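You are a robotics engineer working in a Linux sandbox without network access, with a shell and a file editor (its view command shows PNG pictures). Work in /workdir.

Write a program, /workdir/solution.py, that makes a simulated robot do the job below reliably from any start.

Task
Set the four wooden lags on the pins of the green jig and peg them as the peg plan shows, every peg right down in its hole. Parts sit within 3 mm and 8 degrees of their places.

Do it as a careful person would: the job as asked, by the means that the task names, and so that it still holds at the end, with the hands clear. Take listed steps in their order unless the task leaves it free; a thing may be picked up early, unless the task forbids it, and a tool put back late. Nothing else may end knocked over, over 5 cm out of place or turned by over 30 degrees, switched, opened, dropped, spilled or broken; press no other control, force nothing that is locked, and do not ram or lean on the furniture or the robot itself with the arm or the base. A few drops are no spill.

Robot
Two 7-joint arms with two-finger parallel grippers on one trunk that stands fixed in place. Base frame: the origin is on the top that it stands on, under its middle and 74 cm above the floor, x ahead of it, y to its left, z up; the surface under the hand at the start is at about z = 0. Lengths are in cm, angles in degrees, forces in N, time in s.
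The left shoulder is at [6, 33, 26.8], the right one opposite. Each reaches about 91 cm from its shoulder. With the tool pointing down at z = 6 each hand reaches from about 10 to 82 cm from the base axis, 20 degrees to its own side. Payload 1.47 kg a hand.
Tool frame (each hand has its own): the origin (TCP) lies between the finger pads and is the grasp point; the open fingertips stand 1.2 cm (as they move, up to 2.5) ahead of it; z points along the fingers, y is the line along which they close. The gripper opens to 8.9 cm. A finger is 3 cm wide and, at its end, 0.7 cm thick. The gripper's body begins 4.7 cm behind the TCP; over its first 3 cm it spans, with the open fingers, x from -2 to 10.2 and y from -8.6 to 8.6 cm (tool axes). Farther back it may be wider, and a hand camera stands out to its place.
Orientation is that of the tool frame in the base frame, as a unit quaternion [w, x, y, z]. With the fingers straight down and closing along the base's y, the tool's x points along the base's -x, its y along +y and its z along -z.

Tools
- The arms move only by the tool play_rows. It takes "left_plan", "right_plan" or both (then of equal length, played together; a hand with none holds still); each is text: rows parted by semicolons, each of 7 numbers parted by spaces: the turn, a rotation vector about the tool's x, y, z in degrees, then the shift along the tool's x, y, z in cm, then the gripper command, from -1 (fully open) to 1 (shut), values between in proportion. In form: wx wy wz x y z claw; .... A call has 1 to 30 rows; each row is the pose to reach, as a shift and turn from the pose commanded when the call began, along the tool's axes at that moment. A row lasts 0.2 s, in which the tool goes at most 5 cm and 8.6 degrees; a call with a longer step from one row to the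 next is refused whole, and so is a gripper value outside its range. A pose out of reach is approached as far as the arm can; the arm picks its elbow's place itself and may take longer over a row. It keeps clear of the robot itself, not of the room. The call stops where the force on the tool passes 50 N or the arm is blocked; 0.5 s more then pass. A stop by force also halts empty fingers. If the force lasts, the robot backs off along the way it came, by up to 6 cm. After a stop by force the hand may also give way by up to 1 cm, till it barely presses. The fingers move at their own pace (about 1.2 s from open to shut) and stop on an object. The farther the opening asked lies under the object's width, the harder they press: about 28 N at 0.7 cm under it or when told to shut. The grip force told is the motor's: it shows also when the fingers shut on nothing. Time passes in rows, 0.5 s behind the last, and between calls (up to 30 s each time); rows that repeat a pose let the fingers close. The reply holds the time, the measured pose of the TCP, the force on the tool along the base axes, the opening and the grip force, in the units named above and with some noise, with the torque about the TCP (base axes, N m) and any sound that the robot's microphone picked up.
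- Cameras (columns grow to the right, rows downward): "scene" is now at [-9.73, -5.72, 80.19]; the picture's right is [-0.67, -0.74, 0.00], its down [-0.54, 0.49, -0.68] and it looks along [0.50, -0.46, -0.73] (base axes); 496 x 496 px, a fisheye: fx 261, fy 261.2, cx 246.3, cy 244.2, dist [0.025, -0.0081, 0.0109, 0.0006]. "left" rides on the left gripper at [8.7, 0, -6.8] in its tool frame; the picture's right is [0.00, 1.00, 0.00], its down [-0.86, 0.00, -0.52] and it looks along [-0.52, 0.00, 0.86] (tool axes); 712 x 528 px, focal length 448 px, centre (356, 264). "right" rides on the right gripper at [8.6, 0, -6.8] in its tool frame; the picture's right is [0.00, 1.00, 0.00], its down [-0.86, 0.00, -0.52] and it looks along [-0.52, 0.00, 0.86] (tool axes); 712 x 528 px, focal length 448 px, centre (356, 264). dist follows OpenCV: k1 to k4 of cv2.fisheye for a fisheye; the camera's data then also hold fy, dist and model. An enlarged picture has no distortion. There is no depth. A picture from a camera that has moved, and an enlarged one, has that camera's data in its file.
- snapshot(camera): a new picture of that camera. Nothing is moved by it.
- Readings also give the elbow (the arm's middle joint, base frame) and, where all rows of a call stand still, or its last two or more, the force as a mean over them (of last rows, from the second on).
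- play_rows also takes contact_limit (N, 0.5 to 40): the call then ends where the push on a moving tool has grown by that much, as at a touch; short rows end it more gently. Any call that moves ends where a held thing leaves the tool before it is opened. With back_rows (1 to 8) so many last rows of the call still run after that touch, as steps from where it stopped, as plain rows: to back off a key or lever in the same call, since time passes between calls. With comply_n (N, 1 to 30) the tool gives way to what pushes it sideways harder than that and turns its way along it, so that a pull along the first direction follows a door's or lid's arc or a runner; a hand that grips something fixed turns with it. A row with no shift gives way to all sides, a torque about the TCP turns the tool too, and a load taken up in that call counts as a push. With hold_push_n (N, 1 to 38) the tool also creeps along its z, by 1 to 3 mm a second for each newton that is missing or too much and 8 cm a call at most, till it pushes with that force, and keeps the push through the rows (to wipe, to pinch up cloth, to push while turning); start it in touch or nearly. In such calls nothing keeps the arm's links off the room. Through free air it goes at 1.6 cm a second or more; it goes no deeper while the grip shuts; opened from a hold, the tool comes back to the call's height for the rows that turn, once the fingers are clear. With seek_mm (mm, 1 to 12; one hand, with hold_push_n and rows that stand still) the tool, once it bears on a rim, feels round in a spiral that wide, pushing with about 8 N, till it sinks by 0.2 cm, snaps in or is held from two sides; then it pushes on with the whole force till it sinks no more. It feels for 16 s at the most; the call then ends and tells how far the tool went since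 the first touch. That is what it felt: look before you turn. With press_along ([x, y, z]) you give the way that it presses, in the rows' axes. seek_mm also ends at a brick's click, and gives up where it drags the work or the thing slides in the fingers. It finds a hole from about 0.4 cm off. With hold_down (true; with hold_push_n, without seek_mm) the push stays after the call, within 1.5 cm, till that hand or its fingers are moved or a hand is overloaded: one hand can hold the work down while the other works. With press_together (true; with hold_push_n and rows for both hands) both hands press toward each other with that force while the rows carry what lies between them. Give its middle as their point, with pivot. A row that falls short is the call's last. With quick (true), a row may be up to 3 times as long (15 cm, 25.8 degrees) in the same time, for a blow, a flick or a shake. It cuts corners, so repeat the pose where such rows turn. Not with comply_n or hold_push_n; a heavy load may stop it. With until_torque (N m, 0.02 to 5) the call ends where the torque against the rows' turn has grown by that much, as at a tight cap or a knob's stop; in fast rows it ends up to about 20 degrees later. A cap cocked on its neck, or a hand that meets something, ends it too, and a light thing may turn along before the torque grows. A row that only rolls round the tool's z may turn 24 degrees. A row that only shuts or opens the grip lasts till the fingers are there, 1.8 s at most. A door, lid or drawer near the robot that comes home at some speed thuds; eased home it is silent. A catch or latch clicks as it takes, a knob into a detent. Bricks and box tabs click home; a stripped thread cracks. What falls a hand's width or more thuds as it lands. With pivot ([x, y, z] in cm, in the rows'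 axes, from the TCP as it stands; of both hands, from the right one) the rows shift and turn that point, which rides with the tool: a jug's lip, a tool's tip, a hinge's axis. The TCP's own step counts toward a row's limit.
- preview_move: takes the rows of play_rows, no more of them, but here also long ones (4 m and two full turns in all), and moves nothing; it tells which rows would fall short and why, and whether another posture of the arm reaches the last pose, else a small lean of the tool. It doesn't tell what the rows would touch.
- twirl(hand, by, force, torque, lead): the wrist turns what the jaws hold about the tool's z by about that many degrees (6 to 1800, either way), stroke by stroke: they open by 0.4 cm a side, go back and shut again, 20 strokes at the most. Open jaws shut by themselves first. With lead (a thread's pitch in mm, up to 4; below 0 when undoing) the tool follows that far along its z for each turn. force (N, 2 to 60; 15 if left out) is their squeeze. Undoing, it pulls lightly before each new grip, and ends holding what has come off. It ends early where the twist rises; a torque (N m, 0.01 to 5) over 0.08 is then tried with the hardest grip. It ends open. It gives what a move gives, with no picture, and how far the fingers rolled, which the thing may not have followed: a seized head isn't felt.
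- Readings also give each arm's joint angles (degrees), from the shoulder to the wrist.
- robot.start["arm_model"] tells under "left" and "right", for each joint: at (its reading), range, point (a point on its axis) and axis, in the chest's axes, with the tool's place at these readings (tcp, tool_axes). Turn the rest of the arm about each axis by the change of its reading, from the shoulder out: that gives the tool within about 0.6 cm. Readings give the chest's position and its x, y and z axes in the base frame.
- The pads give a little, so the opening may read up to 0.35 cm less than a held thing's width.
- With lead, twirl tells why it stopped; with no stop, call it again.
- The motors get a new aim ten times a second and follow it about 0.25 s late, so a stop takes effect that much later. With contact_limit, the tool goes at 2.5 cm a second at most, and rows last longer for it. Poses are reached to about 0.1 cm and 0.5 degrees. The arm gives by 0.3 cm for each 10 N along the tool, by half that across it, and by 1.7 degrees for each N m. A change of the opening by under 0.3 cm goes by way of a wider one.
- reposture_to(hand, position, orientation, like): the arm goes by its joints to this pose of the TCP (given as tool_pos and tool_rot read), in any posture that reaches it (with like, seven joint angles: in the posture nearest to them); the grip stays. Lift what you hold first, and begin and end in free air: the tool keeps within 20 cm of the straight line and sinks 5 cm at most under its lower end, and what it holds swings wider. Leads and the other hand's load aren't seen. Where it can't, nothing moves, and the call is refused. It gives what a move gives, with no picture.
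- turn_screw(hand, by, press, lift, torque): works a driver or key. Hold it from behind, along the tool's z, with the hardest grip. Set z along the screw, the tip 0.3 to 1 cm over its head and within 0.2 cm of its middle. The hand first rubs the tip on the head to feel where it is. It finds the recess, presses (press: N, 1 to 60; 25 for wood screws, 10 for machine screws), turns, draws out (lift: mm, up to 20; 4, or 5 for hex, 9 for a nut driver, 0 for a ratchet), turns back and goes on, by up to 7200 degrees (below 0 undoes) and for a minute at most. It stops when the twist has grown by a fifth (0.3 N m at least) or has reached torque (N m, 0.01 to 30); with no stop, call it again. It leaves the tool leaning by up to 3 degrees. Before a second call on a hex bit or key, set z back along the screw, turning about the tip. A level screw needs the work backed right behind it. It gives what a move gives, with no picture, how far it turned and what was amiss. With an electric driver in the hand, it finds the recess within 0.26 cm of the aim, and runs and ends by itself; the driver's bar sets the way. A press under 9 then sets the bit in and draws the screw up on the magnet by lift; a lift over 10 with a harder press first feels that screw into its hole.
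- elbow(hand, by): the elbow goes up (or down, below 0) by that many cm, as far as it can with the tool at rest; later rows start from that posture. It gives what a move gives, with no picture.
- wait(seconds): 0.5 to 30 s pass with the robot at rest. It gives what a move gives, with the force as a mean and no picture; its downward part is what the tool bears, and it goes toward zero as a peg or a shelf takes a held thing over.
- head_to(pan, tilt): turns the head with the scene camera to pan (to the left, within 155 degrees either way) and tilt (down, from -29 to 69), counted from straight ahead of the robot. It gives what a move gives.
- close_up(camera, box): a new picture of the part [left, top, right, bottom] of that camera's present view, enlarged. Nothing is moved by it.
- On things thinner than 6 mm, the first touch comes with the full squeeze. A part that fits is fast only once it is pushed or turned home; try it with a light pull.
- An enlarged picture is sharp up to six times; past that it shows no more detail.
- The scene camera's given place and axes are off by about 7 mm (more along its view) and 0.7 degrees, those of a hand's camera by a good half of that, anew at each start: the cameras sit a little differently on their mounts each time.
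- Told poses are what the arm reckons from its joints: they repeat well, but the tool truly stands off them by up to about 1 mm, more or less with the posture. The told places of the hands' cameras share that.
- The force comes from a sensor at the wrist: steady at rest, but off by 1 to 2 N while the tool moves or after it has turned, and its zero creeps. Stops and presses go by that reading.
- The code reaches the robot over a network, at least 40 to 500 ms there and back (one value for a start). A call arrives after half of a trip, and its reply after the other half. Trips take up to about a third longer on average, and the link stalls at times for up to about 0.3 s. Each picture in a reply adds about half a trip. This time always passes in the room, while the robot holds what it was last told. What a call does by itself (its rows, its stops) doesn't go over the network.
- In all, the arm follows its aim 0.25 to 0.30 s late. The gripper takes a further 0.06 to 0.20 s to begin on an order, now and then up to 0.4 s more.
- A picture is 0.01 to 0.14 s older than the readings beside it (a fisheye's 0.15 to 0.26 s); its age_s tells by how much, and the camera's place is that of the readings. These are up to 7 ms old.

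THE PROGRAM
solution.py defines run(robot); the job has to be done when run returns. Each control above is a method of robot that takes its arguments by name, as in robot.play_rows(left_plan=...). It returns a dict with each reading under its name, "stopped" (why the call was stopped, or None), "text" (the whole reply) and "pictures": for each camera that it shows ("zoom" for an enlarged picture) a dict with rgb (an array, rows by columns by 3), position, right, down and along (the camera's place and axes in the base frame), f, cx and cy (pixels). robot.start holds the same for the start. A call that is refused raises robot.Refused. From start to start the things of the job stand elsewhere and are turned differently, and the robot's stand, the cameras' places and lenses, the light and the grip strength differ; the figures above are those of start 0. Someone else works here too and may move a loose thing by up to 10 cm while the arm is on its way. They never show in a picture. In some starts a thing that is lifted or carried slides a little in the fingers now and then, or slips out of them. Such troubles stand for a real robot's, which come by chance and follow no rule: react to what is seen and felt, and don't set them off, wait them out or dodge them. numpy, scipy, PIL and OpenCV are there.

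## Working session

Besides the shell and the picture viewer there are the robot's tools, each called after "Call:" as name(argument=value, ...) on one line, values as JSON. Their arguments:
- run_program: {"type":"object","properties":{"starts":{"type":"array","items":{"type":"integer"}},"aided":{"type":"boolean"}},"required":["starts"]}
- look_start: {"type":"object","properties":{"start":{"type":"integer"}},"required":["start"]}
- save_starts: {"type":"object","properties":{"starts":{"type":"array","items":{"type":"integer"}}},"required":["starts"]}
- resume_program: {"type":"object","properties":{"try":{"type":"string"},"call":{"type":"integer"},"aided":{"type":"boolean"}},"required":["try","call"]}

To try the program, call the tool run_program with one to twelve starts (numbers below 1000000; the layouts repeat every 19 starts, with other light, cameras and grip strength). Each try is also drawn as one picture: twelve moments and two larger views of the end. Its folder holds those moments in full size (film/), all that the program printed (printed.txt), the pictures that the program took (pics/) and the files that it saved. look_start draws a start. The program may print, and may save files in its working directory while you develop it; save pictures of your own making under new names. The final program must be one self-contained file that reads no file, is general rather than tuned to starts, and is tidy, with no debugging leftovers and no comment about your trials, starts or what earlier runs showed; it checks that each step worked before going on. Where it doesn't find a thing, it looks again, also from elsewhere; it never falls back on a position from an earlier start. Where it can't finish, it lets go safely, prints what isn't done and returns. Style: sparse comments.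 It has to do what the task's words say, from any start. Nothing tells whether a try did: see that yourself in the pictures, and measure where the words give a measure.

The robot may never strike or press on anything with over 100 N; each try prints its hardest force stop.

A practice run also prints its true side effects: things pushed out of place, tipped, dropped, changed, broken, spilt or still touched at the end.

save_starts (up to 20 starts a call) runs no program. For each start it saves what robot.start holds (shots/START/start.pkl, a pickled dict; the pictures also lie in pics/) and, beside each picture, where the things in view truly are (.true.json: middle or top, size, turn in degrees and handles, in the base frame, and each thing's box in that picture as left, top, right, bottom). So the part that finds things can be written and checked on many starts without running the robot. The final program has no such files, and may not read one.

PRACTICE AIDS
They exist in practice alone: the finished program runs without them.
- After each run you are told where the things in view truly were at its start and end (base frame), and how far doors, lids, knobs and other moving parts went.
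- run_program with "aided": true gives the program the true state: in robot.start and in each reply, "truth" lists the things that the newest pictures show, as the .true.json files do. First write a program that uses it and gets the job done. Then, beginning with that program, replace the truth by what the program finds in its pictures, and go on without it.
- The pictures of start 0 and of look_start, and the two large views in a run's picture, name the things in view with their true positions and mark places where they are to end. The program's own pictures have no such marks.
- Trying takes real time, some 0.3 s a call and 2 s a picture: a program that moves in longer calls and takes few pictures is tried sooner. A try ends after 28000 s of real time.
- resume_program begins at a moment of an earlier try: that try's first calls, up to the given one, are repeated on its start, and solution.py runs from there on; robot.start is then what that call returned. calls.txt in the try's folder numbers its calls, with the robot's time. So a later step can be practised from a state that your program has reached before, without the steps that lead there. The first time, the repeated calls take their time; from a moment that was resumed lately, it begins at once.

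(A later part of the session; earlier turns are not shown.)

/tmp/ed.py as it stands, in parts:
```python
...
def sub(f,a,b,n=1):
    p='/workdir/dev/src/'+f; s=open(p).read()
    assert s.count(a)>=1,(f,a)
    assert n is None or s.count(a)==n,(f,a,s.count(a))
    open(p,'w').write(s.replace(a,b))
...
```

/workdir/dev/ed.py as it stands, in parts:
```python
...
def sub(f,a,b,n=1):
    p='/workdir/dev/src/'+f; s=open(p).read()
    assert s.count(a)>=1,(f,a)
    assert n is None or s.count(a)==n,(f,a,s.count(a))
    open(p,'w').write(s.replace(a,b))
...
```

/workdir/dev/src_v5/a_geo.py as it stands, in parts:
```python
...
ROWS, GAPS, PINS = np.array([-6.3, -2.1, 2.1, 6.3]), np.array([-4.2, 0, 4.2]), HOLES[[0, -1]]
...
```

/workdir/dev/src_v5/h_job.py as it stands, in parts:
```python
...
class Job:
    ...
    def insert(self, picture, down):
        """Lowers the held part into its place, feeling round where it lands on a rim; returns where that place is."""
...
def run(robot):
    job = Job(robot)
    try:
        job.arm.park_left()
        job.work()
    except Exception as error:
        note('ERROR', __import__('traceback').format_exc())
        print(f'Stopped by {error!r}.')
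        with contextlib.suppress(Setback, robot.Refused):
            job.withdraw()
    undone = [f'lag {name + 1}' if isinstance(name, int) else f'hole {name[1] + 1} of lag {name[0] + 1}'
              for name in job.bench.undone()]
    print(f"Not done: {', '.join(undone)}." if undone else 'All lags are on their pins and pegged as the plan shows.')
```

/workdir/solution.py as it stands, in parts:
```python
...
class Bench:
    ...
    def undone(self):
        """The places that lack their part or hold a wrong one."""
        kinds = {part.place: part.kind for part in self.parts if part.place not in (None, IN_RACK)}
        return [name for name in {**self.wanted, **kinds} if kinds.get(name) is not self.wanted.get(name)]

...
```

View /workdir/runs/026_start144/film.png

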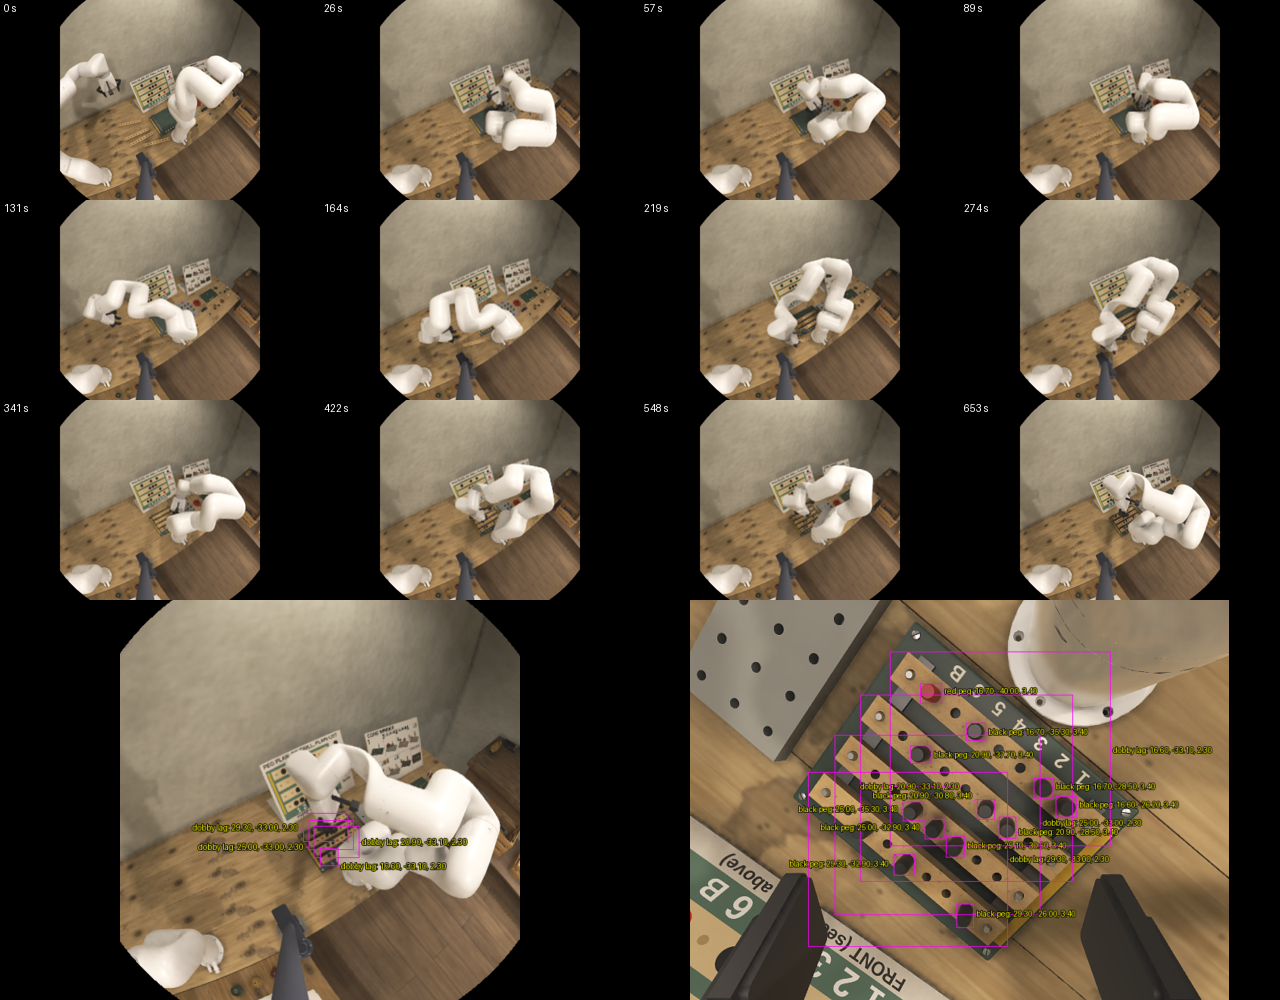

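```bash
cd /workdir; cat > /tmp/e.py <<'E'
import sys; sys.path.insert(0,'/workdir/dev')
from ed import *
f='h_job.py'
sub(f,"""              for name in job.bench.undone()]
""","""              for name in job.bench.undone()]
    if len(job.bench.wanted) == len(ROWS):
        undone.append('all the pegging')
""")
E
python3 /tmp/e.py; python3 dev/build.py final; grep -n -E "note\(|open\(|truth|pickle|traceback|__import__" solution.py; awk 'length>120{print FILENAME": "FNR}' solution.py; grep -n "#" solution.py; cat dev/src/d_fit.py dev/src/e_parts.py; sed -n 60,204p dev/src/a_geo.py
```

```text
1849 lines
49:# Geometry
205:# The robot
507:# The hand camera
613:# Fitting models to pictures. A model is a list of convex shapes, each with a mix of red, green and
614:# blue that is stronger inside it than around it; some show only from the side that they face.
618:# Free axes of a fit: 0 to 2 are shifts along x, y and z, 3 to 5 turns about them.
715:# The things of the job: how they look, and how the parts are held
856:# Finding things
1243:# Keeping track of the bench
1392:            # A loose lag may hide one that is seated.
1500:# The job
1527:    # Choosing the next move
1660:    # Handling
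# Fitting models to pictures. A model is a list of convex shapes, each with a mix of red, green and
# blue that is stronger inside it than around it; some show only from the side that they face.

Shape = namedtuple('Shape', 'corners colour count facing', defaults=[None])
Fit = namedtuple('Fit', 'frame share')
# Free axes of a fit: 0 to 2 are shifts along x, y and z, 3 to 5 turns about them.
SLID, MOVED, FLAT, RAISED = (0, 1), (0, 1, 2), (0, 1, 5), (0, 1, 2, 5)
PITCHED, FREE = (0, 1, 2, 4, 5), (0, 1, 2, 3, 4, 5)


def slab(half, heights, x=0.0, y=0.0):
    return grid([x - half[0], x + half[0]], [y - half[1], y + half[1]], heights)


def disc(radius, z, x=0.0, y=0.0):
    return circle(32) * radius + [x, y, z]


def outline(picture, model, frame):
    """Points on a model's outlines, the way inward from each in the picture, and their colours."""
    points, inward, colours = [], [], []
    camera = unit(place(inv(frame), picture.frame[:3, 3]))
    for corners, colour, count, facing in model:
        if facing is not None and camera @ facing < 0.3:
            continue
        pixels = picture.pixels(place(frame, corners))
        ring = cv2.convexHull(pixels.astype(np.float32), returnPoints=False).ravel()
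        ring = np.r_[ring, ring[0]]
        steps = np.diff(pixels[ring], axis=0)
        gone = np.r_[0, np.cumsum(norm(steps, axis=1) + 1e-6)]
        spots = np.interp((np.arange(count) + 0.5) / count * gone[-1], gone, np.arange(len(ring)))
        k = spots.astype(int)
        points.append(corners[ring[k]] + (spots - k)[:, None] * np.diff(corners[ring], axis=0)[k])
        inward.append(unit(steps[k]) @ [[0, 1], [-1, 0]])
        colours += [colour] * count
    return np.vstack(points), np.vstack(inward), np.array(colours, np.float32)


def likeness(picture, model, frames, width=2.0):
    """For each of several nearby poses, how well the picture's edges agree with the model (at most 1)."""
    frames = np.asarray(frames)
    points, inward, colours = outline(picture, model, frames[len(frames) // 2])
    pixels = picture.pixels(carry(frames, balls_at(points))[..., :3])
    inside, outside = sample(picture.rgb, pixels + width * inward), sample(picture.rgb, pixels - width * inward)
    contrast = ((inside - outside) * colours).sum(-1) / ((inside + outside).mean(-1) + 20)
    seen = sample(picture.free, pixels) > 0
    return (np.tanh(8 * contrast) * seen).sum(1) / np.maximum(seen.sum(1), 0.25 * len(points))


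def likeliest(pictures, model, frames, step):
    """The best of poses that lie about a step apart."""
    scores = np.mean([likeness(p, model, frames, max(1.5, 0.8 * step * p.scale(frames[0]))) for p in pictures], axis=0)
    return Fit(frames[scores.argmax()], scores.max())


def best_shift(pictures, model, frame, reach, step):
    return likeliest(pictures, model, shifted(frame, squares(reach, step)), step)


def best_of(fits):
    return max(fits, key=lambda candidate: candidate.share, default=Fit(None, 0))


def edges(picture, model, frame, reach):
    """The visible outline points, the steepest edge near each, the way across it and whether it is distinct."""
    traced = outline(picture, model, frame)
    points, inward, colours = (part[picture.sees(place(frame, traced[0]))] for part in traced)
    pixels = picture.pixels(place(frame, points))
    span = int(2 * max(reach * picture.scale(frame), 2)) + 4
    offsets = np.arange(-span, span + 1) / 2
    profile = sample(picture.rgb, pixels[:, None] + offsets[:, None] * inward[:, None])
    slope = ndimage.gaussian_filter1d((profile * colours[:, None]).sum(-1), 1.6, order=1, axis=1, mode='nearest')
    peak = slope[:, 4:-4].argmax(1) + 4
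    low, top, high = (slope[np.arange(len(peak)), peak + k] for k in (-1, 0, 1))
    offset = offsets[peak] + np.clip((high - low) / np.maximum(2 * top - low - high, 1e-6), -1, 1) / 4
    return points, pixels + offset[:, None] * inward, inward, (top > 0.9) & (top >= np.maximum(low, high))


def misfit(pictures, found, frame, nudge=np.eye(4)):
    """Distances in pixels between the edges found and the model's."""
    return np.concatenate([((picture.pixels(place(frame, points), picture.frame @ nudge) - pixels) * inward).sum(1)[ok]
                           for picture, (points, pixels, inward, ok) in zip(pictures, found)])


def solve(errors, count):
    rough = least_squares(errors, np.zeros(count), loss='soft_l1', max_nfev=15).x
    return least_squares(errors, rough, loss='cauchy', f_scale=0.7, max_nfev=15).x


def fit(pictures, model, frame, free=FLAT, reach=0.3):
    """Refines a pose along its free axes; the share is that of the visible outline which lies on an edge."""
    axes = np.eye(6)[list(free)]
    stiffness = axes @ [0.5, 0.5, 0.5, 0.03, 0.03, 0.03]
    for window in (reach, reach / 2, min(reach / 2, 0.08)):
        found = [edges(picture, model, frame, window) for picture in pictures]
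        step = solve(lambda v: np.r_[misfit(pictures, found, frame @ twist(v @ axes)), v * stiffness], len(axes))
        frame = frame @ twist(step @ axes)
    visible = max(sum(len(points) for points, *_ in found), 0.2 * sum(shape.count for shape in model))
    tolerance = max(1.3, 0.07 * pictures[0].scale(frame))
    return Fit(frame, (abs(misfit(pictures, found, frame)) < tolerance).sum() / visible)

# The things of the job: how they look, and how the parts are held

LIGHT, DARK, COOL, GREY, DIM = (1, 0, 0), (-1, 0, 0), (-1, 0, 1.15), (1, -1.7, 0.7), (0, -1, 0)
JIG_RIM = ([Shape(slab(STRIPE_HALF, [PLATE_TOP], y=STRIPE_AT), LIGHT, 80),
            Shape(slab(JIG_HALF, [0.05, PLATE_TOP - 0.05]), COOL, 120)]
           + [Shape(disc(0.36, z, x, y), LIGHT, 14) for x, y, z in slab((9.07, 11.57), [1.3])])
JIG = (JIG_RIM + [Shape(slab(RAIL_HALF, [PLATE_TOP, RAIL_TOP], y=y), GREY, 40) for y in PINS]
       + [Shape(disc(0.283, z, x, y), LIGHT, 12) for x, y, z in grid(ROWS, PINS, [PIN_TOP])])
LAG_HOLES = [Shape(disc(HOLE_RADIUS, 0, x), DARK, 16) for x in HOLES]
LAG_FACE = [Shape(slab(LAG_HALF, [0]), LIGHT, 100)] + LAG_HOLES
TO_EDGE = pose((0, LAG_HALF[1], -LAG_HEIGHT / 2), turn(0, -90))
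LAG_EDGE = ([Shape(slab((LAG_HALF[0], LAG_HEIGHT / 2), [0]), LIGHT, 100)]
            + [Shape(place(inv(TO_EDGE), hole.corners) * [1, -side, 1], DARK, 12, (0, side, 0))
               for hole in LAG_HOLES for side in (1, -1)])
RACK = [Shape(slab(RACK_HALF, [0, RACK_TOP]), COOL, 100)]
RACK_HOLES = grid(np.linspace(-8, 8, 5), [-4, 0, 4], [RACK_TOP])
PEG_HEAD = [Shape(np.vstack([disc(0.53, 0), disc(PEG_RADIUS, -0.35), disc(PEG_RADIUS, -HEAD)]), DIM, 40)]
GLINTING_HEAD = [PEG_HEAD[0]._replace(colour=(0, -2, 2))]
WHOLE_PEG = PEG_HEAD + [Shape(np.vstack([disc(0.38, -HEAD), disc(0.38, -3), disc(0.27, -HEAD - SHANK)]), DIM, 20)]
PEG_PROFILE = (0.27, [0, HEAD + SHANK]), (0.53, [0]), (PEG_RADIUS, np.linspace(0.35, HEAD, 7)), (0.38, [2.4, 2.7, 3])
PEG_SKIN = np.vstack([disc(radius, -depth)[::2] for radius, depths in PEG_PROFILE for depth in depths])
PLAN = ([Shape(slab(PANEL_HALF, [0]), DARK, 120), Shape(slab((10, 0.47), [0], 1, 15.2), LIGHT, 30)]
        + [Shape(slab((1.93, 14.5), [0], x, -0.45), LIGHT, 50) for x in PLAN_ROWS])

FINGER_EDGES = np.vstack([grid(np.linspace(-1.25, 1.25, 13), [0, 0.8], [2.5]),
                          grid([-1.5, 1.5], [0, 0.8], np.arange(2.25, -2, -0.22)),
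                          grid([-1.5, 1.5], [1.6], np.arange(0.3, -2, -0.4))])
ENDS = [level(), level(yaw=180)]
LYING = pose(PEG_RADIUS * UP, turn(1, 90))
IN_RACK = 'in the rack'


class Grip(namedtuple('Grip', 'cost hold width opening release short slack', defaults=[0, 0])):
    """The tool's pose in a part's frame, and the fingers' openings on the part, before and after.

    The part is let go by short above its seat, and the width found may be off by slack.
    """


class Kind(namedtuple('Kind', 'name half radius depth model balls turns rests grips')):
    """A sort of part: its size and looks, the turns that leave it the same, how it rests and how it is held."""


@dataclass(eq=False)
class Part:
    """A lag or a peg where it is, or where it might go. Its place is a row, a hole, IN_RACK or None."""
    kind: Kind
    frame: np.ndarray
    place: object = None
    cost: float = 0.0

    @property
    def is_lag(self):
        return self.kind.name == 'lag'

    @property
    def block(self):
        return Block(self.frame, self.kind.half, self.kind.radius, self.kind.depth)

    @property
    def middle(self):
        return place(self.frame, -self.kind.depth / 2 * UP)

    @property
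    def top(self):
        return carry(self.frame, self.kind.balls)[:, 2:].sum(1).max()


def pinch(x, z, lean):
    """A tool pose in a part's frame, given by the place of the fingers' lower corner."""
    axes = turn(0, 180) @ turn(1, lean)
    return pose([x, 0, z] - axes @ [-1.5, 0, 2.5], axes)


def skim(hold):
    """A hold on a peg that lies with its x down, sunk till the fingertips just clear the ground."""
    return level(PEG_RADIUS - 0.12 - place(hold, finger_points(0, 1))[:, 0].max()) @ hold


def lag_kind(width, depth, model, rolls):
    half = LAG_HALF[0], width / 2
    balls = balls_at(grid(np.linspace(-half[0], half[0], 15), [-half[1], half[1]], [0, -depth]))
    rests = [raised(rest, -lowest(carry(rest, balls))) for rest in (rolled(level(), roll) for roll in rolls)]
    grips = [Grip(0.7 * abs(x) + abs(lean - 25) / 20 + 3 * (1.3 - play), pinch(x - 0.4, -1.2, lean),
                  width, width + play, width + 0.7)
             for x in (0, -2, 2, -3.5, 3.5, -4.5, -5.5, 5.5, -6.5, -7.5, 7.5, -9)
             for lean in (25, 35, 42, 12, 0, 50) for play in (1.3, 0.6)]
    return Kind('lag', half, 0, depth, model, balls, ENDS, rests, sorted(grips, key=lambda grip: grip.cost))


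def peg_kind(name):
    """A peg is held upright, by the head's very end to be stood up, or anyhow to be laid elsewhere."""
    across = 2 * PEG_RADIUS, 2.5, 1.75
    grips = [Grip(cost, pinch(-0.5, z, lean), *across) for cost, z, lean in
             ((0, -1.7, 35), (1, -1.7, 42), (2, -1.7, 22), (3, -1.8, 50), (4, -1.2, 35), (5, -1.2, 15))]
    grips += [Grip(6, skim(pinch(0, -2.55, lean)), *across, short=0.6) for lean in (52, 45, 60)]
    lengthwise = pose(-(HEAD + SHANK) / 2 * UP, turn(1, -90) @ turn(2, -90))
    for flip in ENDS:
        grips += [Grip(9 + abs(lean - 90) / 30, skim(pinch(0, z, lean) @ flip), *across)
                  for z, lean in ((-2.5, 90), (-3, 68), (-1.9, 112), (-3, 45), (-2.05, 135))]
        grips += [Grip(11 + lean / 30, skim(lengthwise @ end @ pinch(x, 0, lean) @ flip), HEAD + SHANK, 4.3, 3.9)
                  for x, lean in ((-1.5, 0), (-0.55, 0), (-0.4, 20), (-0.3, 35), (0, 45)) for end in ENDS]
    balls = np.array([(0, 0, -0.65, 0.65), (0, 0, -1.5, 0.65), (0, 0, -2.4, 0.38), (0, 0, -2.95, 0.35)])
    return Kind(name, (0, 0), PEG_RADIUS, HEAD + SHANK, PEG_HEAD, balls, [level(yaw=yaw) for yaw in range(0, 360, 10)],
                [LYING, level(z=HEAD + SHANK)], sorted(grips, key=lambda grip: grip.cost))


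def pinch_doubt(skins):
    """How unsure it is that the pads hold a body fast, for each set of its surface points in the tool frame."""
    x, y, z = np.moveaxis(skins, -1, 0)
    beyond = np.max([abs(x) - 1.5, z - 2.5, (abs(x) + z - 3.75) / 2 ** 0.5], axis=0)
    slope = 0.4 * np.maximum(beyond + 0.2, 0) + 0.1 * norm((skins - skins.mean(1, keepdims=True))[..., ::2], axis=2)
    contacts = np.arange(len(skins)), np.argmax([y - slope, -y - slope], axis=2)
    askew = np.maximum(0.9 - unit(np.subtract(*skins[contacts]))[:, 1], 0)
    covered = (beyond < -0.1).mean(1)
    return np.where(covered > 0.1, 3 * (beyond[contacts] + 0.1).clip(0).sum(0) + 8 * askew + 4 * (1 - covered), np.inf)


def makeshift_grip(peg, axes, blocks):
    """The best grip on a peg with the tool turned a given way, however the peg lies; None if there is no room."""
    tool = pose(peg.middle, axes)
    skin = place(inv(tool) @ peg.frame, PEG_SKIN)
    width = np.ptp(skin[:, 1])
    opening = round(width + 0.9, 1)
    fingers = balls_at(np.vstack([(FINGER_EDGES + [0, opening / 2, 0]) * [1, side, 1] for side in (1, -1)]))
    shifts = grid(np.arange(-2.4, 2.5, 0.12), [width / 2 - skin[:, 1].max()], np.arange(1.6, 3.5, 0.12))
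    for points in (fingers[fingers[:, 2] > 1][::5], fingers):
        room = block_gap(carry(shifted(tool, -shifts @ axes.T), points), blocks)
        shifts, room = shifts[room > 0.08], room[room > 0.08]
    costs = 13 + 8 * np.maximum(0.22 - room, 0) + pinch_doubt(skin + shifts[:, None])
    if np.isinf(costs.min(initial=np.inf)):
        return None
    hold = inv(peg.frame) @ tool @ pose(-shifts[costs.argmin()])
    return Grip(costs.min(), hold, 2.1, opening, max(opening, 4), slack=1.2)


LAG = lag_kind(2 * LAG_HALF[1], LAG_HEIGHT, LAG_FACE, [0])
LAG_ON_EDGE = lag_kind(LAG_HEIGHT, 2 * LAG_HALF[1], LAG_EDGE, [42])
BLACK_PEG, RED_PEG = peg_kind('black peg'), peg_kind('red peg')
def pose(at=(0, 0, 0), axes=np.eye(3)):
    T = np.eye(4)
    T[:3, :3], T[:3, 3] = axes, at
    return T


def level(x=0, y=0, z=0, yaw=0):
    return pose((x, y, z), turn(2, yaw))


def twist(v):
    return pose(v[:3], Rotation.from_rotvec(v[3:6], degrees=True).as_matrix())


def untwist(T):
    return np.r_[T[:3, 3], Rotation.from_matrix(T[:3, :3]).as_rotvec(degrees=True)]


def place(T, points):
    return np.asarray(points, float) @ T[:3, :3].T + T[:3, 3]


def yaw_of(T):
    return np.degrees(np.arctan2(T[1, 0], T[0, 0]))


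def tilt_of(T):
    return np.degrees(np.arccos(np.clip(T[2, 2], -1, 1)))


def levelled(T, z):
    return level(T[0, 3], T[1, 3], z, yaw_of(T))


def raised(T, height):
    return pose(UP * height) @ T


def shifted(T, shifts):
    frames = np.tile(T, (len(shifts), 1, 1))
    frames[:, :3, 3] += shifts
    return frames


def backed(tools, height):
    """Tool poses drawn upward along the faces of their fingers."""
    way = UP - tools[..., 2:3, 1] * tools[..., :3, 1]
    tools = tools.copy()
    tools[..., :3, 3] += height * way / np.maximum(way[..., 2:], 0.4)
    return tools


def rolled(T, angle):
    return T @ pose(axes=turn(0, angle))


def distance(a, b):
    return norm(a[:2, 3] - b[:2, 3])


def wrap(angle):
    return (angle + 180) % 360 - 180


def unit(v):
    return v / (norm(v, axis=-1, keepdims=True) + 1e-9)


def direction(bearing, slant):
    return (turn(2, bearing) @ turn(1, slant))[:, 2]


def circle(count):
    return turn(2, (np.arange(count) + 0.5) * 360 / count)[:, :, 0]


def grid(xs, ys, zs):
    return np.array(list(itertools.product(xs, ys, zs)), float)


def squares(reach, step):
    ticks = np.arange(-reach, reach + step / 2, step)
    return grid(ticks, ticks, [0])


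def outside(side, over):
    return np.where((side > 0) & (over > 0), np.hypot(side, over), np.maximum(side, over))


class Block(namedtuple('Block', 'frame half radius depth')):
    """A box with rounded corners that reaches down from its frame."""

    def beside(self, points):
        d = abs((points[..., :3] - self.frame[:3, 3]) @ self.frame[:3, :2]) - self.half
        return outside(d[..., 0], d[..., 1]) - self.radius

    def gap(self, points):
        height = (points[..., :3] - self.frame[:3, 3]) @ self.frame[:3, 2]
        return outside(self.beside(points), np.maximum(height, -height - self.depth))


def stump(frame, half, radius, top):
    return Block(levelled(frame, top), half, radius, top + 50)


class Wedge(namedtuple('Wedge', 'block face')):
    """What lies of a block behind a sloping face."""

    def gap(self, points):
        return np.maximum(self.block.gap(points), place(inv(self.face), points[..., :3])[..., 2])


class Footprints(namedtuple('Footprints', 'tree top')):
    """Things of unknown shape, given by points of the bench that they cover."""

    def gap(self, points):
        return outside(self.tree.query(points[..., :2], distance_upper_bound=6)[0] - 0.4, points[..., 2] - self.top)


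def ball_gap(a, b):
    """Least gap between two sets of balls, given as rows of x, y, z and radius."""
    a, b = a[..., :, None, :], b[..., None, :, :]
    return (norm(a[..., :3] - b[..., :3], axis=-1) - a[..., 3] - b[..., 3]).min((-1, -2))


def block_gap(balls, blocks):
    gaps = [(block.gap(balls) - balls[..., 3]).min(-1) for block in blocks]
    return np.min(gaps + [np.full(balls.shape[:-2], 99.0)], axis=0)


def carry(frames, balls):
    """Balls moved by one pose or by a stack of poses."""
    balls = np.asarray(balls, float)
    centres = balls[:, :3] @ np.swapaxes(frames[..., :3, :3], -1, -2) + frames[..., None, :3, 3]
    return np.concatenate([centres, np.broadcast_to(balls[:, 3:], centres.shape[:-1] + (1,))], -1)


def balls_at(points, radius=0.0):
    return np.c_[points, np.full(len(points), radius)]


def lowest(balls):
    return (balls[..., 2] - balls[..., 3]).min(-1)
```

```bash
cd /workdir; for r in 018 021 022 026; do for d in runs/${r}_*; do awk -v d=$d '/MOVE/{m=$5" "$6} /SETBACK the part slipped/{print d, $1, m}' $d/notes.txt | head -3; done; done
```

```text
runs/018_start101 [175s lag [
runs/018_start107 [394s black peg
runs/018_start109 [444s black peg
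runs/021_start113 [118s lag [18.87
runs/021_start113 [337s black peg
runs/022_start125 [96s lag [18.81
runs/022_start125 [232s lag [26.44
runs/022_start126 [147s lag [
runs/022_start126 [377s black peg
runs/022_start126 [565s black peg
runs/022_start129 [128s lag [
runs/022_start129 [677s black peg
runs/022_start130 [150s lag [
runs/022_start130 [240s black peg
runs/022_start130 [714s black peg
runs/026_start136 [88s lag [22.43
runs/026_start137 [154s lag [
runs/026_start141 [137s lag [
```

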